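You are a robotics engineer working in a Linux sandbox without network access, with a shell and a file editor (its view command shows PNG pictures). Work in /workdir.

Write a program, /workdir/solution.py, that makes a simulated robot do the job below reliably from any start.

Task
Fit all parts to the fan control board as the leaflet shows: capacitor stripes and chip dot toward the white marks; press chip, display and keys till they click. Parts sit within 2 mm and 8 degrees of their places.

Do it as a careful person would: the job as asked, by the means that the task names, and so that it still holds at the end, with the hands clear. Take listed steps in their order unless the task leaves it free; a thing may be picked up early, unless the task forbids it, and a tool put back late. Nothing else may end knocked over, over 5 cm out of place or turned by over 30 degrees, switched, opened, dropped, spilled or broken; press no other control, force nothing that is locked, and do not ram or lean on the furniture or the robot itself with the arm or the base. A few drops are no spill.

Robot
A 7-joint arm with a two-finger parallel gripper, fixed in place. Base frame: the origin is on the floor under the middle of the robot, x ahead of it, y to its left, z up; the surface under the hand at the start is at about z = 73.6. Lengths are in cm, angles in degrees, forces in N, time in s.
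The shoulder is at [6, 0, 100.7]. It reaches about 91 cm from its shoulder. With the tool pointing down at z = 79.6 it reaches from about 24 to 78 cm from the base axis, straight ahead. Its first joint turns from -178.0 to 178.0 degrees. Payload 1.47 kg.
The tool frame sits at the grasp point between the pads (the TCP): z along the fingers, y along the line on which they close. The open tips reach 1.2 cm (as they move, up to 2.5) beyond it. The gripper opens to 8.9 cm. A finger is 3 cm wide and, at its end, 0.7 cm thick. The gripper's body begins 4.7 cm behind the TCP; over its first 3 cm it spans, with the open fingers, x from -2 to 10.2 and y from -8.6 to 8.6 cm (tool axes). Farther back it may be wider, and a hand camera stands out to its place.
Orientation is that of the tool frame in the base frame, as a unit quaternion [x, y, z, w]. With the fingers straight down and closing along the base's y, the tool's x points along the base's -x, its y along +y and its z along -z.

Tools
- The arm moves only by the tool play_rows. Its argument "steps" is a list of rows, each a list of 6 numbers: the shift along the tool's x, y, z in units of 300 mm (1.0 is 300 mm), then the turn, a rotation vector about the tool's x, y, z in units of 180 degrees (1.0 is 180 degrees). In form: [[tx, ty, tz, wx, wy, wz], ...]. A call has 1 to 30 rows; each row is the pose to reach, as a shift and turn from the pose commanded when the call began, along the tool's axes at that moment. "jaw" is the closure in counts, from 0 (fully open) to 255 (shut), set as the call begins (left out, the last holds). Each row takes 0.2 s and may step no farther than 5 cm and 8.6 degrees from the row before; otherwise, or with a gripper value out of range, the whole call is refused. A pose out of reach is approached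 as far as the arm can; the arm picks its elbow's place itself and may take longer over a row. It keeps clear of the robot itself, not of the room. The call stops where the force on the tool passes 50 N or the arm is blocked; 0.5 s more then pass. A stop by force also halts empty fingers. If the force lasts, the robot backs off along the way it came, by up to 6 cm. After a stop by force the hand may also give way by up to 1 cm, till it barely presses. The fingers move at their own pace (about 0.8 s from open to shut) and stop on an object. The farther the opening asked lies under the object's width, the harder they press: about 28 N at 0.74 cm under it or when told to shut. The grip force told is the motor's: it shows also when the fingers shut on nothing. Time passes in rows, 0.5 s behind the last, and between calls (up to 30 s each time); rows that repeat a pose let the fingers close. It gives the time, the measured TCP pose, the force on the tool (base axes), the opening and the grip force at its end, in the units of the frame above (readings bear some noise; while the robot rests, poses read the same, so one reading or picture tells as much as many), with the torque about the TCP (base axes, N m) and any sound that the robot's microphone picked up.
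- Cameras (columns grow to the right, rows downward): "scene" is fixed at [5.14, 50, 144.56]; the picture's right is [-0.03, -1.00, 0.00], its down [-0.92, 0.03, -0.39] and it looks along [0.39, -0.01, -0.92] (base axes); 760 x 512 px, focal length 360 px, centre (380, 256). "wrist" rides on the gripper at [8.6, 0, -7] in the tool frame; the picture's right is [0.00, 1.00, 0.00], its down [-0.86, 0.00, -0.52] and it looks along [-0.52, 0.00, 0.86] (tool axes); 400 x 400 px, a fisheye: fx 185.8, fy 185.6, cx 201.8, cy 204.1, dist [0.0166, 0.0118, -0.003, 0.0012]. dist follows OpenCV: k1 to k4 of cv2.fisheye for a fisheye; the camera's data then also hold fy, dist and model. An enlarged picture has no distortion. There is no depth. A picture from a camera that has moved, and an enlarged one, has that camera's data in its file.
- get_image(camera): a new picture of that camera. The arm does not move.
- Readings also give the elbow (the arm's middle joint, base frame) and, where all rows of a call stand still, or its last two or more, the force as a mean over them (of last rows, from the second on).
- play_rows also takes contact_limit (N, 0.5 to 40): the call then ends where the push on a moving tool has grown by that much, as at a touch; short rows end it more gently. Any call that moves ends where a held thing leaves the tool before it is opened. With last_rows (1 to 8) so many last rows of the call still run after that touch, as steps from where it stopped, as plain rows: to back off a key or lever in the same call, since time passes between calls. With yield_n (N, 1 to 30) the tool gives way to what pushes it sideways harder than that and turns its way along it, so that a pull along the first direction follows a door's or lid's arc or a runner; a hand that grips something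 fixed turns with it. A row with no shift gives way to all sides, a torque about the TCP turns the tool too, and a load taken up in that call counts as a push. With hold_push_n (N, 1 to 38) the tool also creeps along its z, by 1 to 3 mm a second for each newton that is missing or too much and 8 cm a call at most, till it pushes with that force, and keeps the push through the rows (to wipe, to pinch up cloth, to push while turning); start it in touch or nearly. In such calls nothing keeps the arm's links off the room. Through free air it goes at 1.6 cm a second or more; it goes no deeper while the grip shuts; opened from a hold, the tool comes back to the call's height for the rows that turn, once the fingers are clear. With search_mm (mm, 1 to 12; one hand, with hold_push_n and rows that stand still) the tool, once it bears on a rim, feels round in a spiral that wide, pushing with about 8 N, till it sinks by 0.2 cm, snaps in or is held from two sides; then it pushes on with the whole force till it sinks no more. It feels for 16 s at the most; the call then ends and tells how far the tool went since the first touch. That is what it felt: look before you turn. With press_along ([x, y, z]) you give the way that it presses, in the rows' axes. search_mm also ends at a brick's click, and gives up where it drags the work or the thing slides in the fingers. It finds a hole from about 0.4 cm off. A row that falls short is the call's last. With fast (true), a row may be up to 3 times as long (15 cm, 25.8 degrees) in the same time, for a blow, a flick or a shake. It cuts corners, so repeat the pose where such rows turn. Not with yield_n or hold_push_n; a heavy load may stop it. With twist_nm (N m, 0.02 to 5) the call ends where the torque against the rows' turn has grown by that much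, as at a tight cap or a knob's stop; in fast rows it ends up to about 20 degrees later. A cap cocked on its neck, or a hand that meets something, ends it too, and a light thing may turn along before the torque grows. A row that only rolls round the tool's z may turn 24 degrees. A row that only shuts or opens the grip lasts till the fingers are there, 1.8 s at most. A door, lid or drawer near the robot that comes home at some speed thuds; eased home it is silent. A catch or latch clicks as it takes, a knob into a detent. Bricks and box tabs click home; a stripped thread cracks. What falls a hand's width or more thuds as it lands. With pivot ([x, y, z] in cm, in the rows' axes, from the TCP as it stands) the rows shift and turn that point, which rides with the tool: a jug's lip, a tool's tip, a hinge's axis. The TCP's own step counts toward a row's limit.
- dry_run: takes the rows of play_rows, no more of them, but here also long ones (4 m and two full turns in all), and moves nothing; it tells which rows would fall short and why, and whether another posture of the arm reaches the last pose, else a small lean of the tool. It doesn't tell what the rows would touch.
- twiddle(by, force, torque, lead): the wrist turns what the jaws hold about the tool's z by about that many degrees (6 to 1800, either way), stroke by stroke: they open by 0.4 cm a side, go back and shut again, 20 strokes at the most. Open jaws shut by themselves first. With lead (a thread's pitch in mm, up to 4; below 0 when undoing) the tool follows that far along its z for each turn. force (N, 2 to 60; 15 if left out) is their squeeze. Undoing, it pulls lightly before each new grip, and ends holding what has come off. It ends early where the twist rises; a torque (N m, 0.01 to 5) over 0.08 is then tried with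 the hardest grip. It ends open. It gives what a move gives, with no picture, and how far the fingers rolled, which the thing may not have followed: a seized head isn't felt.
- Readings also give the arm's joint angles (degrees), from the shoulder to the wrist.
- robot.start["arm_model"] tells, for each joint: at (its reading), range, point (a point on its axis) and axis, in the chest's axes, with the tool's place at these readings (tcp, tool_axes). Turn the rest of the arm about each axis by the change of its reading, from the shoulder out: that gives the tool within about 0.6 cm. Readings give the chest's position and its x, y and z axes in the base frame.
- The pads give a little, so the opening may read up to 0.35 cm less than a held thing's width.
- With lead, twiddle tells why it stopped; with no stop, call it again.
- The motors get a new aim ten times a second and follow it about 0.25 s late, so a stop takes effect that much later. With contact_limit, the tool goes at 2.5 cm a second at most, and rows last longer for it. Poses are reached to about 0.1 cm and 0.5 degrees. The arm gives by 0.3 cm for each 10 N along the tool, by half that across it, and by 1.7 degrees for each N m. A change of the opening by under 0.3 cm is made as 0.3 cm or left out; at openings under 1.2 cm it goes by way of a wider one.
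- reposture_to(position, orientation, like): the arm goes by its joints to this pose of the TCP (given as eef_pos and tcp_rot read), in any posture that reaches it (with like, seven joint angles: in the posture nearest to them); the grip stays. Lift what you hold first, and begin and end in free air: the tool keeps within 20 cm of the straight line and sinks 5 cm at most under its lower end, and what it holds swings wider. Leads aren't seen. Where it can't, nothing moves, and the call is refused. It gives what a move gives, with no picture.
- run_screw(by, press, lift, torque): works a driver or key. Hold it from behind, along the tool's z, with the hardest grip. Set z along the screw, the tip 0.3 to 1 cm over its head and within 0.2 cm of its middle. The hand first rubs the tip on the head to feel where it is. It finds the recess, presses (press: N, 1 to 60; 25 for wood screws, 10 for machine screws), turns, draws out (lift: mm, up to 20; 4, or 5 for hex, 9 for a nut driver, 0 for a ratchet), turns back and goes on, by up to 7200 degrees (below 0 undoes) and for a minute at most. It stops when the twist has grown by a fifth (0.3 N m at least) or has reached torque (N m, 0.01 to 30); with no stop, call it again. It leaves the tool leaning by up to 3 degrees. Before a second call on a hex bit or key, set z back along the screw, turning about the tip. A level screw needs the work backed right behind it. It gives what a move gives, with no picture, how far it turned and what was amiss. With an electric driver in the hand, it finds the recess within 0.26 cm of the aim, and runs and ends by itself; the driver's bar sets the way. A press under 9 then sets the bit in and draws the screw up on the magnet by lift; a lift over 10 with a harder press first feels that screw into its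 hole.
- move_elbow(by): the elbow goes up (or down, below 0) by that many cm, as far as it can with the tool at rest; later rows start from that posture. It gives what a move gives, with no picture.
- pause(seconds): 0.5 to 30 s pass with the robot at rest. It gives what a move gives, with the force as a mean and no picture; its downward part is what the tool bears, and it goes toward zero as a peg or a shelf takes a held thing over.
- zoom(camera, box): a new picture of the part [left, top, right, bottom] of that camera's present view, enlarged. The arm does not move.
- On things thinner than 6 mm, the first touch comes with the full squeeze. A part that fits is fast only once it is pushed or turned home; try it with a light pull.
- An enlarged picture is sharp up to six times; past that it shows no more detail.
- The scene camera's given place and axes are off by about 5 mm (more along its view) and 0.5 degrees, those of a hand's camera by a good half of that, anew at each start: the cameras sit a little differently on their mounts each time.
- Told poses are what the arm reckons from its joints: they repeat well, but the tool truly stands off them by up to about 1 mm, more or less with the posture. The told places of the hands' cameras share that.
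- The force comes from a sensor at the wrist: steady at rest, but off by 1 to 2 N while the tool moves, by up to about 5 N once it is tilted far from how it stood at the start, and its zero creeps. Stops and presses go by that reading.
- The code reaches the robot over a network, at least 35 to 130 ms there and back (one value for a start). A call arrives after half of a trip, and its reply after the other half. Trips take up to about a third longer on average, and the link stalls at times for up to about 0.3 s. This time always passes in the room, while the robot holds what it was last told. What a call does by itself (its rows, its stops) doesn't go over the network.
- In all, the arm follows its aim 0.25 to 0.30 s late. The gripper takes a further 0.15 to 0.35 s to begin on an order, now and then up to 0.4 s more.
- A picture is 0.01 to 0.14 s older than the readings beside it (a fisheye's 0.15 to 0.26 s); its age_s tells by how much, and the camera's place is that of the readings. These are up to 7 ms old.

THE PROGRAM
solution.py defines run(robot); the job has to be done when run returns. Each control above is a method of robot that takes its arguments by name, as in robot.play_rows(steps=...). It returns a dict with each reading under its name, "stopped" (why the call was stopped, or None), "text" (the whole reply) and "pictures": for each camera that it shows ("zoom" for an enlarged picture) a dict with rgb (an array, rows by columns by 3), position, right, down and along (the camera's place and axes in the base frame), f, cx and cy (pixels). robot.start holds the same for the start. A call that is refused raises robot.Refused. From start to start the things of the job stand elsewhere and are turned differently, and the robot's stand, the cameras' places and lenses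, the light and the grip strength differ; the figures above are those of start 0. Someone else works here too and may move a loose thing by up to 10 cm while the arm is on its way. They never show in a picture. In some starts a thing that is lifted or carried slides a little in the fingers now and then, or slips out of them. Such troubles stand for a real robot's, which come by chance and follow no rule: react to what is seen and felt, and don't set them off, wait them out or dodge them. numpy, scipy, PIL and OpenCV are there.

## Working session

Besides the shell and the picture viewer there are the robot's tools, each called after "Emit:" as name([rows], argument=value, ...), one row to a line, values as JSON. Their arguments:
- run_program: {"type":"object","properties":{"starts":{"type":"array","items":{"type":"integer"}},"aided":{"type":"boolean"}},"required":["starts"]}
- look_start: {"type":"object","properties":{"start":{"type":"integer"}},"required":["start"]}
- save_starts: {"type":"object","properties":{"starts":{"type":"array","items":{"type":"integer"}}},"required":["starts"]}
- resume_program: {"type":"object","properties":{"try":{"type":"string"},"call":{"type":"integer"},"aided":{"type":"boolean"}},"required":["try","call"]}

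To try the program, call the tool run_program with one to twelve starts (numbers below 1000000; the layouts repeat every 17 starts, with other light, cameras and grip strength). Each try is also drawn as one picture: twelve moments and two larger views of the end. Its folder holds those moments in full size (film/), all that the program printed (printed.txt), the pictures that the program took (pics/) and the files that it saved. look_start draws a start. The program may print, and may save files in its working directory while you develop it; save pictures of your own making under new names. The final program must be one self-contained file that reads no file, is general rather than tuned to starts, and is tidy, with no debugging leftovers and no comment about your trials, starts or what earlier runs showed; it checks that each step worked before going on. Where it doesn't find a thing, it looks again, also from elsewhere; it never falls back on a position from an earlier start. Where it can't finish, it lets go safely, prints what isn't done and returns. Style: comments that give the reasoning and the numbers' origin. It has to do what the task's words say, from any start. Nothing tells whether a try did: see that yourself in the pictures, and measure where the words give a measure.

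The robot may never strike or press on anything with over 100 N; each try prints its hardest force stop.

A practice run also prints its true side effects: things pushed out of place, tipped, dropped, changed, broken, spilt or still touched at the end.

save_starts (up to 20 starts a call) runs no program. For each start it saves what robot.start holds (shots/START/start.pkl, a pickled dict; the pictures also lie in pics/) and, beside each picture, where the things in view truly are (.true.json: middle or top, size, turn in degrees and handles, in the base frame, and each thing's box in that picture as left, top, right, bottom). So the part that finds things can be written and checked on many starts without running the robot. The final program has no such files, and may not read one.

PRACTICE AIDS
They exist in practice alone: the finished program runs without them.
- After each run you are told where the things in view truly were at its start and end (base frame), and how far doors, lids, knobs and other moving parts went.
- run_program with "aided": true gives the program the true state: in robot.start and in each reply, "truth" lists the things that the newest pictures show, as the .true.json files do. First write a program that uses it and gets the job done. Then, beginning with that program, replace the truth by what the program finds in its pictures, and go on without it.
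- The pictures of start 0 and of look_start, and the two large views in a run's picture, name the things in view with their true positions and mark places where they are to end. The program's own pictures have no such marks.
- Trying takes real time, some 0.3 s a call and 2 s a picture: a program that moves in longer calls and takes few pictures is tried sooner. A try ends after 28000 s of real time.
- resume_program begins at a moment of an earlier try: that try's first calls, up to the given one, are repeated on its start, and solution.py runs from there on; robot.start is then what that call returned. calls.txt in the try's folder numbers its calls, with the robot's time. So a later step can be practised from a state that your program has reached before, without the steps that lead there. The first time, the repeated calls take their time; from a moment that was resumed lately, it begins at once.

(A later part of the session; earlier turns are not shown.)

Emit:
run_program(starts=[133,134,135,136,137,138,139,140,141,142,143,144])

```text
start 133: the program ran to its end; ended at 1859 s after 1304 calls; force stops 0; side effects: none; picture: runs/042_start133/film.png
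truly, at the start (base frame, cm): fan control board middle [44.4, 9.7, 77.0], turned 2.0 degrees; round buzzer middle [52.2, 49.5, 75.7], turned -141.0 degrees; terminal strip middle [45.6, 39.1, 76.9], turned -91.0 degrees; blue relay middle [51.0, 39.1, 76.9], turned -91.0 degrees; blue relay middle [50.9, 33.8, 76.9], turned -91.0 degrees; blue relay middle [50.9, 28.5, 76.9], turned -91.0 degrees; small purple capacitor middle [50.2, -18.6, 77.1], turned 89.0 degrees; small purple capacitor middle [50.1, -23.9, 77.1], turned -91.0 degrees; tall brown capacitor middle [36.5, -30.9, 75.8], turned 20.0 degrees; tall brown capacitor middle [50.3, -13.3, 77.4], turned 89.0 degrees; yellow filter capacitor middle [35.9, 29.5, 75.6], turned -90.0 degrees; copper choke middle [47.1, 45.3, 75.7], turned 84.0 degrees; finned board cooler middle [30.4, -24.0, 75.8], turned 178.0 degrees; grey motor capacitor middle [45.5, -7.8, 75.7], turned 160.0 degrees; small transformer middle [34.3, 47.0, 76.6], turned -63.0 degrees; long chip middle [45.5, 28.5, 76.4], turned -91.0 degrees
truly, at the end (base frame, cm): fan control board middle [44.5, 9.7, 77.0], turned 2.0 degrees; round buzzer middle [43.4, 6.0, 78.5], turned 1.0 degrees; terminal strip middle [34.0, 12.9, 78.7], turned 2.0 degrees; blue relay middle [34.2, 9.3, 78.7], turned 2.0 degrees; blue relay middle [37.7, 9.4, 78.7], turned 2.0 degrees; blue relay middle [41.2, 9.5, 78.7], turned 2.0 degrees; small purple capacitor middle [51.5, 9.9, 78.9], turned 1.0 degrees; small purple capacitor middle [54.7, 10.1, 78.9], turned 3.0 degrees; tall brown capacitor middle [44.8, 9.4, 79.2], turned 2.0 degrees; tall brown capacitor middle [48.3, 9.6, 79.2], turned 2.0 degrees; yellow filter capacitor middle [38.0, 13.0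, 78.9], turned 2.0 degrees; copper choke middle [41.6, 13.2, 78.9], turned -174.0 degrees; finned board cooler middle [50.1, 13.5, 79.2], turned -177.0 degrees; grey motor capacitor middle [54.5, 13.7, 79.1], turned 1.0 degrees; small transformer middle [45.6, 13.3, 79.3], turned 3.0 degrees; long chip middle [39.2, 5.9, 78.7], turned 2.0 degrees
All parts are fitted.

start 134: the program ran to its end; ended at 2502 s after 1712 calls; force stops 0; side effects: none; picture: runs/042_start134/film.png
truly, at the start (base frame, cm): fan control board middle [42.8, 44.1, 76.3], turned -41.0 degrees; round buzzer middle [32.7, 77.3, 75.0], turned 55.0 degrees; terminal strip middle [18.7, 63.0, 76.2], turned -43.0 degrees; blue relay middle [22.4, 66.9, 76.2], turned -43.0 degrees; blue relay middle [26.2, 63.3, 76.2], turned -43.0 degrees; blue relay middle [30.1, 59.7, 76.2], turned -43.0 degrees; small purple capacitor middle [64.8, 27.8, 76.5], turned 137.0 degrees; small purple capacitor middle [68.6, 24.2, 76.5], turned -43.0 degrees; tall brown capacitor middle [41.8, 28.0, 75.1], turned 61.0 degrees; tall brown capacitor middle [60.9, 31.4, 76.8], turned 137.0 degrees; yellow filter capacitor middle [8.7, 63.3, 74.9], turned 93.0 degrees; copper choke middle [29.3, 76.5, 75.0], turned 145.0 degrees; finned board cooler middle [71.7, 14.4, 75.1], turned 82.0 degrees; grey motor capacitor middle [79.1, 33.6, 75.0], turned -136.0 degrees; small transformer middle [17.4, 78.0, 76.0], turned -34.0 degrees; long chip middle [26.5, 55.8, 75.8], turned -43.0 degrees
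truly, at the end (base frame, cm): fan control board middle [42.8, 44.1, 76.3], turned -41.0 degrees; round buzzer middle [39.6, 42.2, 77.9], turned -38.0 degrees; terminal strip middle [37.5, 53.6, 78.0], turned 139.0 degrees; blue relay middle [37.7, 48.6, 78.0], turned -41.0 degrees; blue relay middle [40.4, 46.3, 78.0], turned -41.0 degrees; blue relay middle [35.1, 50.9, 78.0], turned -41.0 degrees; small purple capacitor middle [48.2, 39.4, 78.3], turned -41.0 degrees; small purple capacitor middle [50.5, 37.3, 78.3], turned -42.0 degrees; tall brown capacitor middle [42.9, 43.7, 78.6], turned -45.0 degrees; tall brown capacitor middle [45.6, 41.4, 78.6], turned -39.0 degrees; yellow filter capacitor middle [40.5, 50.9, 78.2], turned 139.0 degrees; copper choke middle [43.2, 48.6, 78.2], turned -42.0 degrees; finned board cooler middle [49.6, 43.0, 78.5], turned 139.0 degrees; grey motor capacitor middle [52.9, 40.0, 78.5], turned -41.0 degrees; small transformer middle [46.2, 46.0, 78.7], turned -41.0 degrees; long chip middle [36.4, 45.0, 78.1], turned -41.0 degrees
All parts are fitted.

start 135: the program ran to its end; ended at 2647 s after 1744 calls; force stops 0; side effects: none; picture: runs/042_start135/film.png
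truly, at the start (base frame, cm): fan control board middle [46.3, 5.6, 76.7], turned 73.0 degrees; round buzzer middle [35.5, 21.9, 75.4], turned 39.0 degrees; terminal strip middle [49.5, 37.2, 76.6], turned -97.0 degrees; blue relay middle [54.9, 36.6, 76.6], turned -97.0 degrees; blue relay middle [54.3, 31.3, 76.6], turned -97.0 degrees; blue relay middle [53.7, 26.1, 76.6], turned -97.0 degrees; small purple capacitor middle [48.2, -20.7, 76.9], turned 83.0 degrees; small purple capacitor middle [47.6, -26.0, 76.9], turned -97.0 degrees; tall brown capacitor middle [32.0, -0.1, 75.5], turned 176.0 degrees; tall brown capacitor middle [48.8, -15.5, 77.2], turned 83.0 degrees; yellow filter capacitor middle [38.3, 27.9, 75.6], turned -157.0 degrees; copper choke middle [58.4, 19.8, 75.5], turned -1.0 degrees; finned board cooler middle [63.9, -33.6, 75.5], turned -97.0 degrees; grey motor capacitor middle [43.1, -32.4, 75.4], turned -153.0 degrees; small transformer middle [48.3, 50.0, 76.4], turned 129.0 degrees; long chip middle [48.3, 26.7, 76.2], turned -97.0 degrees
truly, at the end (base frame, cm): fan control board middle [46.3, 5.6, 76.7], turned 73.0 degrees; round buzzer middle [49.4, 3.4, 78.3], turned 75.0 degrees; terminal strip middle [39.8, -3.3, 78.4], turned 73.0 degrees; blue relay middle [44.3, -1.0, 78.4], turned 73.0 degrees; blue relay middle [45.3, 2.4, 78.4], turned 73.0 degrees; blue relay middle [43.3, -4.3, 78.5], turned 73.0 degrees; small purple capacitor middle [49.2, 15.3, 78.7], turned 72.0 degrees; small purple capacitor middle [48.4, 12.4, 78.7], turned 72.0 degrees; tall brown capacitor middle [46.6, 5.7, 79.0], turned 73.0 degrees; tall brown capacitor middle [47.6, 9.1, 79.0], turned 73.0 degrees; yellow filter capacitor middle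 [41.0, 0.5, 78.6], turned 73.0 degrees; copper choke middle [42.1, 4.0, 78.6], turned 70.0 degrees; finned board cooler middle [44.5, 12.1, 78.9], turned -107.0 degrees; grey motor capacitor middle [45.8, 16.3, 78.9], turned -107.0 degrees; small transformer middle [43.2, 7.8, 79.1], turned 74.0 degrees; long chip middle [48.2, -0.7, 78.5], turned 73.0 degrees
chip: the fingers missed it
relay: held like this, it cannot reach its seat
relay: held like this, it cannot reach its seat
relay: held like this, it cannot reach its seat
relay: held like this, it cannot reach its seat
relay: held like this, it cannot reach its seat
relay: held like this, it cannot reach its seat
brown capacitor: held like this, it cannot reach its seat
yellow capacitor: the fingers missed it
grey capacitor: held like this, it cannot reach its seat
All parts are fitted.

start 136: the program ran to its end; ended at 2143 s after 1497 calls; force stops 0; side effects: none; picture: runs/042_start136/film.png
truly, at the start (base frame, cm): fan control board middle [32.2, 42.2, 76.3], turned -42.0 degrees; round buzzer middle [31.4, 75.0, 75.1], turned 57.0 degrees; terminal strip middle [9.1, 63.4, 76.2], turned -47.0 degrees; blue relay middle [13.1, 67.2, 76.3], turned -47.0 degrees; blue relay middle [16.7, 63.3, 76.3], turned -47.0 degrees; blue relay middle [20.3, 59.4, 76.3], turned -47.0 degrees; small purple capacitor middle [52.7, 25.2, 76.5], turned 133.0 degrees; small purple capacitor middle [56.3, 21.3, 76.5], turned -47.0 degrees; tall brown capacitor middle [65.1, 29.2, 75.1], turned -155.0 degrees; tall brown capacitor middle [49.0, 29.0, 76.8], turned 133.0 degrees; yellow filter capacitor middle [7.1, 48.4, 74.9], turned 148.0 degrees; copper choke middle [25.2, 76.8,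 75.1], turned -120.0 degrees; finned board cooler middle [25.1, 28.9, 75.1], turned 30.0 degrees; grey motor capacitor middle [35.4, 54.3, 75.0], turned 142.0 degrees; small transformer middle [7.9, 74.4, 76.0], turned -84.0 degrees; long chip middle [16.4, 55.7, 75.8], turned -47.0 degrees
truly, at the end (base frame, cm): fan control board middle [32.1, 42.0, 76.3], turned -41.0 degrees; round buzzer middle [28.9, 40.1, 77.9], turned -40.0 degrees; terminal strip middle [26.8, 51.6, 78.0], turned 138.0 degrees; blue relay middle [27.1, 46.6, 78.1], turned -41.0 degrees; blue relay middle [29.7, 44.2, 78.1], turned -42.0 degrees; blue relay middle [24.4, 48.9, 78.1], turned -42.0 degrees; small purple capacitor middle [37.5, 37.3, 78.3], turned -42.0 degrees; small purple capacitor middle [39.8, 35.3, 78.3], turned -41.0 degrees; tall brown capacitor middle [32.2, 41.7, 78.6], turned -41.0 degrees; tall brown capacitor middle [34.9, 39.4, 78.6], turned -39.0 degrees; yellow filter capacitor middle [29.8, 48.9, 78.2], turned -41.0 degrees; copper choke middle [32.5, 46.5, 78.2], turned 137.0 degrees; finned board cooler middle [38.9, 40.9, 78.5], turned 138.0 degrees; grey motor capacitor middle [42.2, 38.0, 78.5], turned 138.0 degrees; small transformer middle [35.5, 43.9, 78.7], turned -41.0 degrees; long chip middle [25.7, 42.9, 78.1], turned -41.0 degrees
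relay: after pressing, its top is +0.41 cm off
All parts are fitted.

start 137: the program ran to its end; ended at 3379 s after 2410 calls; force stops 0; side effects: none; picture: runs/042_start137/film.png
truly, at the start (base frame, cm): fan control board middle [35.9, 45.8, 75.3], turned -45.0 degrees; round buzzer middle [25.9, 76.7, 74.0], turned 140.0 degrees; terminal strip middle [10.7, 65.9, 75.2], turned -43.0 degrees; blue relay middle [14.3, 69.8, 75.2], turned -43.0 degrees; blue relay middle [18.2, 66.2, 75.2], turned -43.0 degrees; blue relay middle [22.1, 62.6, 75.2], turned -43.0 degrees; small purple capacitor middle [56.7, 30.6, 75.4], turned 137.0 degrees; small purple capacitor middle [60.6, 27.0, 75.4], turned -43.0 degrees; tall brown capacitor middle [33.7, 30.9, 74.1], turned -14.0 degrees; tall brown capacitor middle [52.8, 34.2, 75.7], turned 137.0 degrees; yellow filter capacitor middle [-2.0, 62.2, 73.8], turned 1.0 degrees; copper choke middle [31.9, 65.8, 74.0], turned -131.0 degrees; finned board cooler middle [26.9, 25.2, 74.1], turned 154.0 degrees; grey motor capacitor middle [49.6, 48.3, 74.0], turned -113.0 degrees; small transformer middle [4.3, 70.7, 74.9], turned 164.0 degrees; long chip middle [18.5, 58.6, 74.7], turned -43.0 degrees
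truly, at the end (base frame, cm): fan control board middle [35.9, 46.0, 75.3], turned -46.0 degrees; round buzzer middle [32.5, 44.3, 76.8], turned -43.0 degrees; terminal strip middle [31.3, 55.9, 77.0], turned 134.0 degrees; blue relay middle [33.6, 48.4, 77.0], turned -45.0 degrees; blue relay middle [31.2, 50.9, 77.0], turned -45.0 degrees; blue relay middle [28.7, 53.4, 77.0], turned -46.0 degrees; small purple capacitor middle [40.9, 40.9, 77.2], turned -46.0 degrees; small purple capacitor middle [43.0, 38.7, 77.2], turned -45.0 degrees; tall brown capacitor middle [35.9, 45.6, 77.5], turned -46.0 degrees; tall brown capacitor middle [38.4, 43.1, 77.5], turned -45.0 degrees; yellow filter capacitor middle [34.1, 53.0, 77.2], turned 134.0 degrees; copper choke middle [36.6, 50.4, 77.2], turned 135.0 degrees; finned board cooler middle [42.6, 44.3, 77.5], turned 134.0 degrees; grey motor capacitor middle [45.6, 41.2, 77.4], turned 134.0 degrees; small transformer middle [39.4, 47.6, 77.6], turned -46.0 degrees; long chip middle [29.6, 47.4, 77.0], turned -46.0 degrees
brown capacitor: stopped on the way (the held thing left the tool; the commanded pose is now the measured one)
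All parts are fitted.

start 138: the program ran to its end; ended at 2018 s after 1420 calls; force stops 0; side effects: none; picture: runs/042_start138/film.png
truly, at the start (base frame, cm): fan control board middle [50.9, 11.1, 75.0], turned -80.0 degrees; round buzzer middle [55.7, 50.9, 73.7], turned -30.0 degrees; terminal strip middle [45.5, 42.7, 74.9], turned -87.0 degrees; blue relay middle [50.9, 43.0, 74.9], turned -87.0 degrees; blue relay middle [51.2, 37.7, 74.9], turned -87.0 degrees; blue relay middle [51.5, 32.4, 74.9], turned -87.0 degrees; small purple capacitor middle [54.0, -14.6, 75.2], turned 93.0 degrees; small purple capacitor middle [54.3, -19.9, 75.2], turned -87.0 degrees; tall brown capacitor middle [74.0, -16.5, 73.8], turned -13.0 degrees; tall brown capacitor middle [53.7, -9.3, 75.5], turned 93.0 degrees; yellow filter capacitor middle [33.8, 47.1, 73.6], turned 116.0 degrees; copper choke middle [53.3, 56.7, 73.8], turned 15.0 degrees; finned board cooler middle [33.2, -11.4, 73.8], turned -113.0 degrees; grey motor capacitor middle [65.4, -32.2, 73.7], turned -49.0 degrees; small transformer middle [45.7, 51.3, 74.7], turned 76.0 degrees; long chip middle [46.1, 32.1, 74.5], turned -87.0 degrees
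truly, at the end (base frame, cm): fan control board middle [51.0, 11.2, 75.0], turned -80.0 degrees; round buzzer middle [47.2, 11.7, 76.6], turned -79.0 degrees; terminal strip middle [52.7, 22.0, 76.7], turned 100.0 degrees; blue relay middle [49.8, 17.9, 76.7], turned -80.0 degrees; blue relay middle [49.1, 21.3, 76.7], turned -80.0 degrees; blue relay middle [50.4, 14.4, 76.7], turned -80.0 degrees; small purple capacitor middle [52.2, 4.2, 77.0], turned -80.0 degrees; small purple capacitor middle [52.8, 1.1, 77.0], turned -79.0 degrees; tall brown capacitor middle [50.8, 10.8, 77.3], turned -80.0 degrees; tall brown capacitor middle [51.4, 7.4, 77.3], turned -80.0 degrees; yellow filter capacitor middle [53.4, 18.0, 76.9], turned -80.0 degrees; copper choke middle [54.0, 14.5, 76.9], turned 99.0 degrees; finned board cooler middle [55.5, 6.1, 77.2], turned 100.0 degrees; grey motor capacitor middle [56.3, 1.7, 77.2], turned -80.0 degrees; small transformer middle [54.7, 10.5, 77.4], turned -80.0 degrees; long chip middle [46.4, 15.8, 76.8], turned -80.0 degrees
brown capacitor: it is not where it was seen
grey capacitor: stopped on the way (the held thing left the tool; the commanded pose is now the measured one)
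All parts are fitted.

start 139: the program ran to its end; ended at 2776 s after 1910 calls; force stops 0; side effects: none; picture: runs/042_start139/film.png
truly, at the start (base frame, cm): fan control board middle [44.7, 44.4, 75.5], turned -56.0 degrees; round buzzer middle [12.1, 75.9, 74.2], turned 120.0 degrees; terminal strip middle [20.0, 63.8, 75.4], turned -49.0 degrees; blue relay middle [24.0, 67.4, 75.4], turned -49.0 degrees; blue relay middle [27.5, 63.4, 75.4], turned -49.0 degrees; blue relay middle [31.0, 59.4, 75.4], turned -49.0 degrees; small purple capacitor middle [62.1, 24.0, 75.7], turned 131.0 degrees; small purple capacitor middle [65.6, 20.0, 75.7], turned -49.0 degrees; tall brown capacitor middle [46.4, 23.7, 74.3], turned -137.0 degrees; tall brown capacitor middle [58.6, 28.0, 76.0], turned 131.0 degrees; yellow filter capacitor middle [35.2, 74.0, 74.1], turned 93.0 degrees; copper choke middle [42.8, 76.5, 74.3], turned -121.0 degrees; finned board cooler middle [41.9, 24.3, 74.3], turned 98.0 degrees; grey motor capacitor middle [65.2, 11.8, 74.2], turned 74.0 degrees; small transformer middle [20.7, 47.2, 75.2], turned -54.0 degrees; long chip middle [27.0, 55.8, 75.0], turned -49.0 degrees
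truly, at the end (base frame, cm): fan control board middle [44.8, 44.5, 75.5], turned -56.0 degrees; round buzzer middle [41.1, 43.4, 77.1], turned -57.0 degrees; terminal strip middle [42.0, 55.0, 77.2], turned -56.0 degrees; blue relay middle [39.0, 53.0, 77.2], turned -56.0 degrees; blue relay middle [42.9, 47.2, 77.2], turned -56.0 degrees; blue relay middle [40.9, 50.1, 77.2], turned -56.0 degrees; small purple capacitor middle [48.8, 38.6, 77.5], turned -57.0 degrees; small purple capacitor middle [50.5, 36.0, 77.5], turned -57.0 degrees; tall brown capacitor middle [44.8, 44.1, 77.8], turned -57.0 degrees; tall brown capacitor middle [46.7, 41.2, 77.8], turned -56.0 degrees; yellow filter capacitor middle [44.2, 51.7, 77.4], turned -56.0 degrees; copper choke middle [46.2, 48.7, 77.4], turned 125.0 degrees; finned board cooler middle [51.0, 41.7, 77.7], turned 124.0 degrees; grey motor capacitor middle [53.5, 38.0, 77.7], turned 124.0 degrees; small transformer middle [48.4, 45.4, 77.9], turned -56.0 degrees; long chip middle [38.7, 46.9, 77.3], turned -56.0 degrees
red key: it slipped out of the fingers
grey capacitor: stopped on the way (the held thing left the tool; the commanded pose is now the measured one)
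All parts are fitted.

start 140: the program ran to its end; ended at 2253 s after 1530 calls; force stops 0; side effects: none; picture: runs/042_start140/film.png
truly, at the start (base frame, cm): fan control board middle [43.6, 29.4, 76.6], turned 60.0 degrees; round buzzer middle [34.7, 65.7, 75.3], turned -73.0 degrees; terminal strip middle [45.8, 61.2, 76.5], turned -95.0 degrees; blue relay middle [51.2, 60.7, 76.5], turned -95.0 degrees; blue relay middle [50.8, 55.4, 76.5], turned -95.0 degrees; blue relay middle [50.3, 50.2, 76.5], turned -95.0 degrees; small purple capacitor middle [46.2, 3.2, 76.7], turned 85.0 degrees; small purple capacitor middle [45.8, -2.0, 76.7], turned -95.0 degrees; tall brown capacitor middle [73.8, 4.0, 75.4], turned -124.0 degrees; tall brown capacitor middle [46.7, 8.5, 77.0], turned 85.0 degrees; yellow filter capacitor middle [56.7, 64.9, 75.8], turned -169.0 degrees; copper choke middle [53.1, 68.9, 75.3], turned -125.0 degrees; finned board cooler middle [27.0, 27.0, 75.4], turned 121.0 degrees; grey motor capacitor middle [47.6, -13.2, 75.3], turned -171.0 degrees; small transformer middle [37.3, 74.8, 76.2], turned 70.0 degrees; long chip middle [44.9, 50.6, 76.0], turned -95.0 degrees
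truly, at the end (base frame, cm): fan control board middle [43.7, 29.4, 76.6], turned 60.0 degrees; round buzzer middle [46.2, 26.6, 78.1], turned 58.0 degrees; terminal strip middle [35.4, 22.3, 78.3], turned -121.0 degrees; blue relay middle [42.0, 26.5, 78.3], turned 60.0 degrees; blue relay middle [38.5, 20.5, 78.3], turned 60.0 degrees; blue relay middle [40.3, 23.5, 78.3], turned 60.0 degrees; small purple capacitor middle [47.3, 35.5, 78.5], turned 59.0 degrees; small purple capacitor middle [48.8, 38.2, 78.5], turned 58.0 degrees; tall brown capacitor middle [44.0, 29.6, 78.8], turned 60.0 degrees; tall brown capacitor middle [45.7, 32.6, 78.8], turned 60.0 degrees; yellow filter capacitor middle [37.4, 25.8, 78.5], turned 60.0 degrees; copper choke middle [39.2, 28.9, 78.5], turned -118.0 degrees; finned board cooler middle [43.5, 36.2, 78.8], turned -120.0 degrees; grey motor capacitor middle [45.7, 40.1, 78.7], turned -120.0 degrees; small transformer middle [41.2, 32.3, 78.9], turned 60.0 degrees; long chip middle [44.1, 22.9, 78.3], turned 60.0 degrees
brown capacitor: no free way leads there
All parts are fitted.

start 141: the program ran to its end; ended at 2753 s after 1938 calls; force stops 0; side effects: none; picture: runs/042_start141/film.png
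truly, at the start (base frame, cm): fan control board middle [35.6, 41.3, 76.7], turned -48.0 degrees; round buzzer middle [18.2, 67.1, 76.6], turned -166.0 degrees; terminal strip middle [9.7, 59.6, 76.6], turned -42.0 degrees; blue relay middle [13.3, 63.7, 76.6], turned -42.0 degrees; blue relay middle [17.2, 60.2, 76.6], turned -42.0 degrees; blue relay middle [21.2, 56.7, 76.6], turned -42.0 degrees; small purple capacitor middle [56.5, 25.4, 76.8], turned 138.0 degrees; small purple capacitor middle [60.5, 21.9, 76.8], turned -42.0 degrees; tall brown capacitor middle [31.9, 26.0, 75.5], turned -82.0 degrees; tall brown capacitor middle [52.5, 29.0, 77.1], turned 138.0 degrees; yellow filter capacitor middle [6.6, 73.9, 75.2], turned -104.0 degrees; copper choke middle [8.6, 44.8, 75.5], turned 39.0 degrees; finned board cooler middle [69.7, 21.4, 75.5], turned -31.0 degrees; grey motor capacitor middle [50.5, 0.4, 75.4], turned 74.0 degrees; small transformer middle [-1.9, 61.6, 76.3], turned 76.0 degrees; long chip middle [17.6, 52.6, 76.1], turned -42.0 degrees
truly, at the end (base frame, cm): fan control board middle [35.6, 41.4, 76.7], turned -48.0 degrees; round buzzer middle [32.2, 39.9, 78.2], turned -48.0 degrees; terminal strip middle [31.4, 51.5, 78.4], turned 132.0 degrees; blue relay middle [28.7, 49.0, 78.4], turned -48.0 degrees; blue relay middle [33.4, 43.8, 78.4], turned -48.0 degrees; blue relay middle [31.1, 46.4, 78.4], turned -48.0 degrees; small purple capacitor middle [40.4, 36.1, 78.6], turned -50.0 degrees; small purple capacitor middle [42.5, 33.8, 78.6], turned -49.0 degrees; tall brown capacitor middle [35.7, 41.0, 78.9], turned -46.0 degrees; tall brown capacitor middle [38.0, 38.4, 78.9], turned -47.0 degrees; yellow filter capacitor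 middle [34.1, 48.5, 78.6], turned 132.0 degrees; copper choke middle [36.5, 45.8, 78.6], turned 133.0 degrees; finned board cooler middle [42.2, 39.5, 78.9], turned 132.0 degrees; grey motor capacitor middle [45.2, 36.2, 78.8], turned 132.0 degrees; small transformer middle [39.2, 42.8, 79.0], turned -48.0 degrees; long chip middle [29.4, 43.0, 78.4], turned -48.0 degrees
buzzer: it sticks in the foam
brown capacitor: stopped on the way (the held thing left the tool; the commanded pose is now the measured one)
cooler: it slipped out of the fingers
All parts are fitted.

start 142: the program ran to its end; ended at 3350 s after 2237 calls; force stops 0; side effects: none; picture: runs/042_start142/film.png
truly, at the start (base frame, cm): fan control board middle [44.7, -0.6, 75.4], turned -97.0 degrees; round buzzer middle [33.3, 16.8, 74.2], turned -148.0 degrees; terminal strip middle [43.9, 30.0, 75.3], turned -94.0 degrees; blue relay middle [49.2, 29.6, 75.4], turned -94.0 degrees; blue relay middle [48.9, 24.3, 75.4], turned -94.0 degrees; blue relay middle [48.5, 19.0, 75.4], turned -94.0 degrees; small purple capacitor middle [45.1, -27.9, 75.6], turned 86.0 degrees; small purple capacitor middle [44.7, -33.2, 75.6], turned -94.0 degrees; tall brown capacitor middle [54.4, -36.7, 74.2], turned -98.0 degrees; tall brown capacitor middle [45.5, -22.7, 75.9], turned 86.0 degrees; yellow filter capacitor middle [56.3, 12.1, 74.0], turned -72.0 degrees; copper choke middle [30.1, 28.7, 74.2], turned 106.0 degrees; finned board cooler middle [65.4, -33.2, 74.2], turned 149.0 degrees; grey motor capacitor middle [32.5, -1.6, 74.1], turned -61.0 degrees; small transformer middle [27.7, 20.1, 75.1], turned 69.0 degrees; long chip middle [43.1, 19.4, 74.9], turned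 -94.0 degrees
truly, at the end (base frame, cm): fan control board middle [44.7, -0.6, 75.4], turned -97.0 degrees; round buzzer middle [41.3, 1.0, 77.0], turned -97.0 degrees; terminal strip middle [49.6, 9.2, 77.1], turned 83.0 degrees; blue relay middle [45.6, 6.2, 77.2], turned -97.0 degrees; blue relay middle [46.0, 9.6, 77.2], turned -97.0 degrees; blue relay middle [45.1, 2.7, 77.2], turned -97.0 degrees; small purple capacitor middle [43.4, -10.7, 77.4], turned -97.0 degrees; small purple capacitor middle [43.8, -7.7, 77.4], turned -97.0 degrees; tall brown capacitor middle [44.5, -0.9, 77.7], turned -97.0 degrees; tall brown capacitor middle [44.0, -4.3, 77.7], turned -96.0 degrees; yellow filter capacitor middle [49.1, 5.2, 77.3], turned -97.0 degrees; copper choke middle [48.6, 1.6, 77.3], turned 83.0 degrees; finned board cooler middle [47.6, -6.8, 77.6], turned 83.0 degrees; grey motor capacitor middle [47.0, -11.2, 77.6], turned -97.0 degrees; small transformer middle [48.1, -2.3, 77.8], turned -98.0 degrees; long chip middle [41.8, 5.2, 77.2], turned -97.0 degrees
brown capacitor: it is not where it was seen
choke: it is not where it was seen
grey capacitor: stopped on the way (the held thing left the tool; the commanded pose is now the measured one)
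All parts are fitted.

start 143: the program ran to its end; ended at 3222 s after 2421 calls; force stops 0; side effects: none; picture: runs/042_start143/film.png
truly, at the start (base frame, cm): fan control board middle [44.5, 37.4, 76.4], turned -50.0 degrees; round buzzer middle [7.7, 52.7, 75.1], turned -126.0 degrees; terminal strip middle [19.9, 56.6, 76.3], turned -48.0 degrees; blue relay middle [24.0, 60.2, 76.3], turned -48.0 degrees; blue relay middle [27.5, 56.2, 76.3], turned -48.0 degrees; blue relay middle [31.0, 52.3, 76.3], turned -48.0 degrees; small purple capacitor middle [62.3, 17.0, 76.5], turned 132.0 degrees; small purple capacitor middle [65.8, 13.1, 76.5], turned -48.0 degrees; tall brown capacitor middle [38.5, 13.5, 75.2], turned 110.0 degrees; tall brown capacitor middle [58.8, 21.0, 76.8], turned 132.0 degrees; yellow filter capacitor middle [12.9, 59.6, 74.9], turned 111.0 degrees; copper choke middle [38.7, 67.5, 75.1], turned -142.0 degrees; finned board cooler middle [71.4, 23.0, 75.2], turned 130.0 degrees; grey motor capacitor middle [83.6, 27.9, 75.1], turned -107.0 degrees; small transformer middle [14.6, 44.5, 76.0], turned -22.0 degrees; long chip middle [27.0, 48.7, 75.8], turned -48.0 degrees
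truly, at the end (base frame, cm): fan control board middle [44.5, 37.4, 76.4], turned -50.0 degrees; round buzzer middle [41.0, 36.0, 77.9], turned -49.0 degrees; terminal strip middle [40.7, 47.7, 78.1], turned -51.0 degrees; blue relay middle [42.4, 40.0, 78.1], turned -50.0 degrees; blue relay middle [38.0, 45.4, 78.1], turned -50.0 degrees; blue relay middle [40.2, 42.7, 78.1], turned -50.0 degrees; small purple capacitor middle [49.0, 31.9, 78.3], turned -50.0 degrees; small purple capacitor middle [51.0, 29.5, 78.3], turned -51.0 degrees; tall brown capacitor middle [44.6, 37.0, 78.6], turned -50.0 degrees; tall brown capacitor middle [46.8, 34.3, 78.6], turned -49.0 degrees; yellow filter capacitor middle [43.3, 44.6, 78.3], turned -50.0 degrees; copper choke middle [45.6, 41.8, 78.3], turned 129.0 degrees; finned board cooler middle [51.0, 35.2, 78.6], turned 130.0 degrees; grey motor capacitor middle [53.8, 31.8, 78.5], turned -51.0 degrees; small transformer middle [48.2, 38.7, 78.7], turned -50.0 degrees; long chip middle [38.3, 39.3, 78.1], turned -50.0 degrees
white key: stopped on the way (the held thing left the tool; the commanded pose is now the measured one)
yellow capacitor: stopped on the way (the held thing left the tool; the commanded pose is now the measured one)
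transformer: it slipped out of the fingers
transformer: it is nowhere in sight
All parts are fitted.

start 144: the program ran to its end; ended at 2303 s after 1585 calls; force stops 0; side effects: none; picture: runs/042_start144/film.png
truly, at the start (base frame, cm): fan control board middle [41.0, 47.7, 76.1], turned -40.0 degrees; round buzzer middle [4.2, 65.2, 74.9], turned 154.0 degrees; terminal strip middle [15.2, 65.9, 76.0], turned -40.0 degrees; blue relay middle [18.6, 70.0, 76.1], turned -40.0 degrees; blue relay middle [22.7, 66.6, 76.1], turned -40.0 degrees; blue relay middle [26.8, 63.2, 76.1], turned -40.0 degrees; small purple capacitor middle [62.8, 32.9, 76.3], turned 140.0 degrees; small purple capacitor middle [66.9, 29.5, 76.3], turned -40.0 degrees; tall brown capacitor middle [31.3, 26.7, 74.9], turned 180.0 degrees; tall brown capacitor middle [58.8, 36.3, 76.6], turned 140.0 degrees; yellow filter capacitor middle [24.3, 52.2, 74.7], turned 170.0 degrees; copper choke middle [14.2, 74.1, 74.9], turned -122.0 degrees; finned board cooler middle [45.7, 24.0, 74.9], turned -31.0 degrees; grey motor capacitor middle [42.3, 65.5, 74.8], turned -41.0 degrees; small transformer middle [27.1, 79.9, 75.8], turned -68.0 degrees; long chip middle [23.3, 59.1, 75.6], turned -40.0 degrees
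truly, at the end (base frame, cm): fan control board middle [41.1, 47.7, 76.1], turned -40.0 degrees; round buzzer middle [37.8, 45.7, 77.7], turned -40.0 degrees; terminal strip middle [35.5, 57.1, 77.8], turned -40.0 degrees; blue relay middle [35.9, 52.1, 77.9], turned -40.0 degrees; blue relay middle [33.2, 54.4, 77.9], turned -40.0 degrees; blue relay middle [38.5, 49.9, 77.9], turned -39.0 degrees; small purple capacitor middle [48.9, 41.2, 78.1], turned -41.0 degrees; small purple capacitor middle [46.5, 43.2, 78.1], turned -40.0 degrees; tall brown capacitor middle [41.1, 47.4, 78.4], turned -41.0 degrees; tall brown capacitor middle [43.8, 45.1, 78.4], turned -41.0 degrees; yellow filter capacitor middle [38.5, 54.6, 78.0], turned 140.0 degrees; copper choke middle [41.3, 52.2, 78.0], turned -37.0 degrees; finned board cooler middle [47.8, 46.7, 78.3], turned 140.0 degrees; grey motor capacitor middle [51.2, 43.9, 78.3], turned -40.0 degrees; small transformer middle [44.4, 49.6, 78.5], turned -40.0 degrees; long chip middle [34.6, 48.5, 77.9], turned -40.0 degrees
All parts are fitted.
```

```bash
cd /workdir && ls runs | tail -15 && ls runs/042_start133 runs/042_start133/film && cmp solution.py solution_v9.py && echo same
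```

```text
041_start129
041_start131
041_start132
042_start133
042_start134
042_start135
042_start136
042_start137
042_start138
042_start139
042_start140
042_start141
042_start142
042_start143
042_start144
runs/042_start133:
calls.txt
film
film.png
pics
printed.txt
solution.py

runs/042_start133/film:
00_0s.png
01_47s.png
02_97s.png
03_162s.png
04_275s.png
05_432s.png
06_660s.png
07_863s.png
08_1063s.png
09_1243s.png
10_1532s.png
11_1859s.png
same
```

View /workdir/runs/042_start133/film.png

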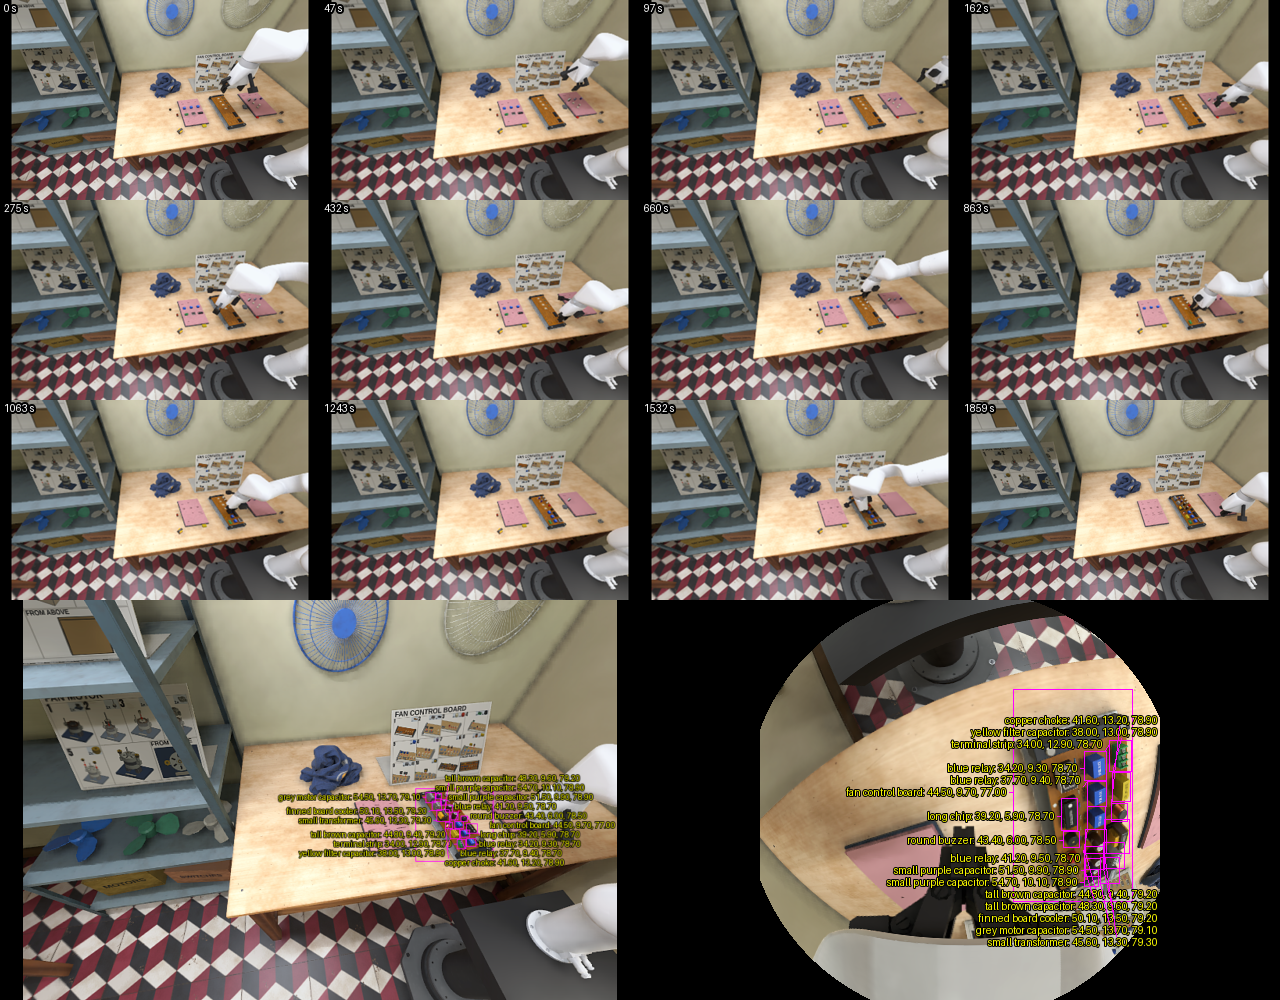

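```bash
cd /workdir && cat runs/042_start133/printed.txt && ls runs/042_start133/pics | tail -20 && cat dev/sh.py && wc -l src/*
```

```text
All parts are fitted.
951_zoom.json
951_zoom.png
958_zoom.json
958_zoom.png
961_zoom.json
961_zoom.png
965_zoom.json
965_zoom.png
971_zoom.json
971_zoom.png
979_zoom.json
979_zoom.png
983_zoom.json
983_zoom.png
991_zoom.json
991_zoom.png
994_zoom.json
994_zoom.png
998_zoom.json
998_zoom.png
"""sh.py RUN first last cols size: contact sheet of a run's zooms"""
from replay import *
R=Fake('../runs/'+sys.argv[1],0); a,b,c,s=map(int,sys.argv[2:6]); step=int(sys.argv[6]) if len(sys.argv)>6 else 1; ims=[]
print(len(R.L))
for k in range(a,min(b,len(R.L)),step):
    im=cv2.resize(R.pic(k)['rgb'],(s,s),interpolation=cv2.INTER_AREA); cv2.putText(im,str(k),(2,12),0,.4,(0,0,255),1); ims.append(im)
sheet(ims,c)
    25 src/00_head.py
   145 src/10_geometry.py
   149 src/20_models.py
   144 src/22_parts.py
   118 src/25_hand.py
   141 src/30_view.py
    79 src/40_fit.py
   229 src/45_identify.py
   192 src/50_arm.py
    43 src/55_eyes.py
   122 src/60_furniture.py
    89 src/62_board.py
   108 src/64_patches.py
   125 src/70_world.py
   303 src/80_lookout.py
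   403 src/82_grips.py
   230 src/85_handler.py
   243 src/90_fitter.py
  2888 total
```

```bash
cd /workdir && cat src/90_fitter.py && cat dev/replay.py
```

```text
# ---------------------------------------------------------------------------
# Fitting. The board slides at 3 N, so a part is never rubbed over it to find its holes:
# it is borne down lightly, and lifted again if it does not sink.
# ---------------------------------------------------------------------------

def aims(shape):
    """Small shifts and turns with which to try a part in its seat, likeliest first.

    A hole takes a pin from 0.1 cm off. Only a round part's roll can be several degrees out.
    """
    shifts = [0 * UP, *0.14 * ring(np.arange(0, 360, 60)), *0.26 * ring(np.arange(30, 360, 60))]
    rolls = (0, 10, -10, 20, -20) if shape.round and shape.pins else (0,)
    pairs = sorted(product(shifts, rolls), key=lambda aim: np.hypot(norm(aim[0]), aim[1] / 150))
    return [pose(shift) @ spin(roll) for shift, roll in pairs[:13]]


class Fitter(Handler):
    """Seats are poses in the board's frame, so they follow the board when it is found anew."""

    def best_seat(self, place):
        """Of the poses in which the held part fits its place, the easiest for the arm."""
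        seats = [pose(place) @ spin(roll) for roll in range(0, 360, self.shape.period or 30)]
        bodies = self.world.bodies(berth=BERTH)
        efforts = [effort(self.over(seat, 0.15), self.grip.width, bodies, 0) for seat in seats]
        if np.isinf(min(efforts)):
            raise Trouble("held like this, it cannot reach its seat")
        return seats[np.argmin(efforts)]

    def over(self, seat, height):
        """The tool's pose that holds the part at a height over a seat."""
        return raised(self.world.board @ seat @ self.grip.tool, height)

    def offset(self, seat, X):
        return apply(inv(self.world.board @ seat), X[:3, 3])

    def approach(self, place):
        """Brings the held part close over its place, wherever the board now stands; gives the seat."""
        for last in (False, True):
            seat = self.best_seat(place)
            self.lookout.go(self.over(seat, HOVER))
            self.look_at_load()
            if self.lookout.track_board(place, [(self.load_pose, self.shape.hull)]) or last:
                break
            self.lookout.locate_board()
        self.lower(self.over(seat, 1.6))
        self.look_at_load()
        self.best_seat(place)  # it may have slid on the way
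        self.arm.zero = self.arm.force
        self.lower(self.over(seat, 0.9))
        return seat

    def tap(self, seat, height):
        """Bears the held part lightly down toward a height over a seat; gives the height reached."""
        self.arm.move(self.over(seat, height + 0.7), pace=0.4)
        self.arm.move(self.over(seat, height), pace=0.15)
        return self.offset(seat, self.load_pose)[2]

    def enter(self, seat):
        """Feels the held part into its holes; tells whether it sank."""
        arm, shape = self.arm, self.shape

        def sunk():
            return rim - self.offset(seat, self.load_pose)[2]

        # A first touch beside the holes tells how high the part stands when it is not in.
        across = unit(arm.tool[:3, 1] * [1, 1, 0]) @ self.world.board[:3, :3]
        rim = self.tap(pose(0.33 * across) @ seat, 0.1 if shape.pins else 0.03)
        if shape.pins and rim < 0.2:
            arm.ease(0.7)
            rim = self.tap(pose(-0.33 * across) @ seat, 0.1)
            if rim < 0.2:
                raise Trouble("its pins are not underneath")
        rim = max(rim, 0.3)
        # Pins go in by 0.5 cm, and what has to click goes 0.25 cm before that.
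        enough = 0.26 if shape.pins else 0.15
        for aim in aims(shape):
            arm.ease(0.4)
            if arm.bearing < -1.5:  # the holes hold it fast, and the board would come along
                arm.shift(-0.4 * UP)
                return True
            self.tap(seat @ aim, rim - 0.42)
            # A relay's pins are tight from the start. Others are only helped once they are part
            # way in: pushed while on the surface, a part turns between the pads.
            if sunk() < enough and (shape is RELAY or sunk() > 0.42 * enough):
                arm.push(26 if arm.tool[2, 2] < -0.93 and not shape.round else 12,
                         lambda: sunk() > enough + 0.03 or arm.clicked)
                self.look_at_load(forced=True)
                if angle_between(self.load_pose[:3, 2], UP) > 6:
                    break
            if sunk() >= enough or arm.clicked:
                arm.ease()
                return True
        arm.ease(0.4)
        return False

    def insert(self, place):
        """Leaves the held part standing in its holes; gives its seat."""
        self.arm.clicked = False
        for _ in range(2):
            seat = self.approach(place)
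            if self.enter(seat):
                self.let_go()
                return seat
            self.arm.shift(HOVER * UP)
            if self.shape is DISPLAY:  # its pins are keyed, so it may be the wrong way round
                self.note_load(self.load_pose @ spin(180))
        raise Trouble("it does not go into its holes")

    def pressing_tool(self, top):
        """A free tool pose with the shut finger tips on a point; upright if the arm allows."""
        bodies = self.world.bodies()
        for lean in (0, 12, -12, 25, -25):
            tools = [pose(top, leaning(azimuth_of(top) + yaw) @ turns(0, lean))
                     @ pose([0, -0.6 * np.sign(lean), -tip_reach(0)]) for yaw in range(0, 360, 30)]
            efforts = [effort(T, -2 * PLAY, bodies) - min(finger_gap(bodies, T, 0), 0.6) for T in tools]
            if min(efforts) < np.inf:
                return tools[np.argmin(efforts)]
        raise Trouble("the fingers cannot get at its top")

    def check_seat(self, shape, seat):
        """The camera has to show the part standing in its seat."""
        X, others = self.world.board @ seat, self.world.bodies()
        views = [self.eyes.look(apply(X, shape.middle), shape.radius + 1)]
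        Y = refine(shape, X, views, [0.1, 0.1, 0.3, 3, 3, 3], others=others, reach=0.15)
        if rate(shape, Y, views, others) < SEATED or shape.misfit(X, Y) > 15:
            raise Trouble("it does not stand in its seat")

    def press(self, shape, seat):
        """Presses a part home with the shut fingers, and checks the height of its top."""
        arm, world = self.arm, self.world
        tool = inv(world.board) @ self.pressing_tool(apply(world.board @ seat, UP * shape.height))
        self.lookout.go(raised(world.board @ tool, HOVER))
        self.lookout.track_board(seat[:3, 3], [(world.board @ seat, shape.hull)])
        self.check_seat(shape, seat)
        tool = world.board @ tool

        def proud():
            return arm.tool[2, 3] - tool[2, 3]

        def home():
            if shape in CLICKING:
                return arm.clicked and arm.bearing > 8
            return proud() < 0.08 and arm.bearing > 22

        arm.set_width(0)
        self.lower(raised(tool, 1.6))
        self.lower(raised(tool, 0.6))
        arm.zero = arm.force
        arm.touch(-0.8 * UP)
        # Push fits take up to 35 N; the robot stops by itself at 50.
        arm.push(40, lambda: home() or proud() < -0.3)
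        height = proud()
        arm.ease(0.1)
        arm.shift(HOVER * UP)
        if abs(height) > (0.1 if shape in CLICKING and not arm.clicked else 0.2):
            raise Trouble(f"after pressing, its top is {height:+.2f} cm off")

    def stands_in(self, thing, place):
        """The seat in which a part that was taken for loose already stands, if any."""
        shape = thing.shape
        for roll in range(0, 360, shape.period or 360):
            seat = pose(place) @ spin(roll)
            fits = shape.misfit(self.world.board @ seat, thing.pose) < 15 or not thing.roll_known
            if fits and np.abs(self.offset(seat, thing.pose)).max() < 0.3:
                return seat
        return None

    def advance(self, shape, place, elsewhere):
        """Takes a part of this shape one move nearer to its place, or home.

        elsewhere: it is only moved to an open spot, where it can be seen and gripped anew.
        """
        world, thing = self.world, self.lookout.find(shape)
        # Whatever happens from here on, the part has to be looked for anew.
        world.things.remove(thing)
        self.lookout.expect_at(thing.centre)
        if shape is DISPLAY:
            # It reads the same either way up. At first it is taken to lie upright for the worker.
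            thing.pose = same_way(thing.pose, self.last_held.get(shape, world.table))
        seat = None if elsewhere else self.stands_in(thing, place)
        if seat is None:
            rest = self.pick_up(thing, place, elsewhere)
            if rest is not None:
                self.set_down(rest)
                return
            seat = self.insert(place)
        self.press(shape, seat)
        world.fitted[place], world.patches, self.picks = (shape, seat), [], []

    def recover(self):
        """Gets the hand clear and empty. After a trouble on the board, that is checked over."""
        arm, world = self.arm, self.world
        at_board = (np.abs(apply(inv(world.board), arm.tip)) < [*BOARD.half, 10]).all()
        if arm.tip[2] < world.board[2, 3] + HOVER - 1:
            arm.shift(HOVER * UP)
        if self.holding():
            self.put_back()
        with suppress(*FAULTS):
            if self.slipped:
                self.empty_hand()
            if at_board:
                self.lookout.review()

    def prepare(self):
        for _ in range(3):
            try:
                self.lookout.discover()
                self.lookout.calibrate()
                self.lookout.survey()
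                return True
            except FAULTS as trouble:
                print(f"Looking around: {trouble}")
        return False

    def work(self):
        """Follows the leaflet as far as it can; gives the seats that stay open."""
        if not self.prepare():
            return SEATS
        world, moves, troubles = self.world, Counter(), 0
        while world.open_seats():
            shape, place = world.open_seats()[0]
            moves[place] += 1
            if moves[place] > 18 or troubles > 6:
                break
            try:
                self.advance(shape, place, elsewhere=troubles in (2, 5))
                troubles = 0
                if not world.open_seats():
                    self.lookout.review()
            except FAULTS as trouble:
                print(f"{shape.name}: {trouble}")
                troubles += getattr(trouble, "weight", 1)
                self.recover()
        return world.open_seats()


def run(robot):
    arm = Arm(robot)
    left = Fitter(Lookout(arm, Eyes(arm))).work()
    print("Not fitted: " + ", ".join(shape.name for shape, _ in left) if left
          else "All parts are fitted.")
"""Runs the looking part of the program on the pictures that a try took (no robot)."""
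from common import *
import re
class Fake:
    class Refused(Exception): pass
    def __init__(s,d,top):
        s.d=d; s.top=top; fs=sorted(glob.glob(d+'/pics/*_zoom.json'),key=lambda f:int(os.path.basename(f).split('_')[0]))
        s.fs=fs; s.L=[json.load(open(f)) for f in fs]; s.k=0
        s.w=json.load(open(sorted(f for f in glob.glob(d+'/pics/0*_wrist.json'))[0]))
        s.T=camera_pose(s.w)@inv(MOUNT); s.q=best_posture(s.T,True)[0]; s.width=8.87; s.start=s.r(); s.miss=0
    def r(s,**k): return dict({'eef_pos':s.T[:3,3],'tcp_rot':Rotation.from_matrix(s.T[:3,:3]).as_quat(),'joint angles':s.q,'width':s.width,'grip_force':0,'wrist_force':[0,0,0]},**k)
    def get_image(s,camera): return {'pictures':{'wrist':s.w}}
    def pause(s,seconds): return s.r()
    def reposture_to(s,position,like,orientation): s.q=np.array(like); s.T=forward(s.q)[0]; return s.r()
    def play_rows(s,steps,jaw=None,contact_limit=None):
        if jaw is not None: s.width=8.87*(1-jaw/255)
        x=np.array(steps[-1]); s.T=s.T@pose(x[:3]*30,rot(x[3:]*180)); low=s.top-(s.T[2,3]-tip_reach(s.width))
        if low>0: s.T=raised(s.T,low)
        s.q=best_posture(s.T,True)[0]; return s.r(stopped='touch' if low>0 else None)
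    def pic(s,k): return dict(s.L[k],rgb=cv2.imread(s.fs[k][:-4]+'png')[...,::-1].copy(),n=k)
    def zoom(s,camera,box):
        C=s.T@MOUNT; u=(np.array(box[:2])+box[2:])/2-[s.w['cx'],s.w['cy']]; a=norm(u)/s.w['f']; w=C[:3,:3]@np.r_[unit(u)*np.sin(a),np.cos(a)]
        c=np.array([norm(C[:3,3]-l['position'])+angle_between(w,np.array(l['along'])+np.array(l['right'])*(200-l['cx'])/l['f']+np.array(l['down'])*(200-l['cy'])/l['f'])/3+.002*abs(k-s.k) for k,l in enumerate(s.L)])
        s.k=int(c.argmin()); s.miss=c.min(); return {'pictures':{'zoom':s.pic(s.k)}}
def begin(run,top):
    R=Fake('../runs/'+run,top); arm=Arm(R); L=Lookout(arm,Eyes(arm)); L.discover(); L.calibrate(); return R,L
def view(R,L,k,width=0):
    p=R.pic(k); T=camera_pose(p)@inv(MOUNT); v=View(p['rgb']*L.eyes.gains,p,camera_pose(p)@L.eyes.error,Bodies([(T,sum(hand_solids(width)[:2],[]))])); v.tool=T; return v
def showing(R,L,point,least=8):
    out=[]
    for k,l in enumerate(R.L):
        p=apply(inv(camera_pose(l)@L.eyes.error),point); u=to_pixels(l,p)
        if p[2]>0 and (u>20).all() and (u<380).all() and l['f']/p[2]>least: out.append((k,round(l['f']/p[2])))
    return out
def sheet(ims,c,f='../v/a.png'):
    ims=list(ims)
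    while len(ims)%c: ims.append(0*ims[0])
    cv2.imwrite(f,np.vstack([np.hstack(ims[i:i+c]) for i in range(0,len(ims),c)])[...,::-1])
def tile(v,c,half=3,size=200,text='',im=None):
    im=cv2.resize(crop(v,u8(v.rgb) if im is None else im,c,half),(size,size),interpolation=cv2.INTER_CUBIC); cv2.putText(im,str(text),(3,16),0,.5,(0,0,255),2); return im
```

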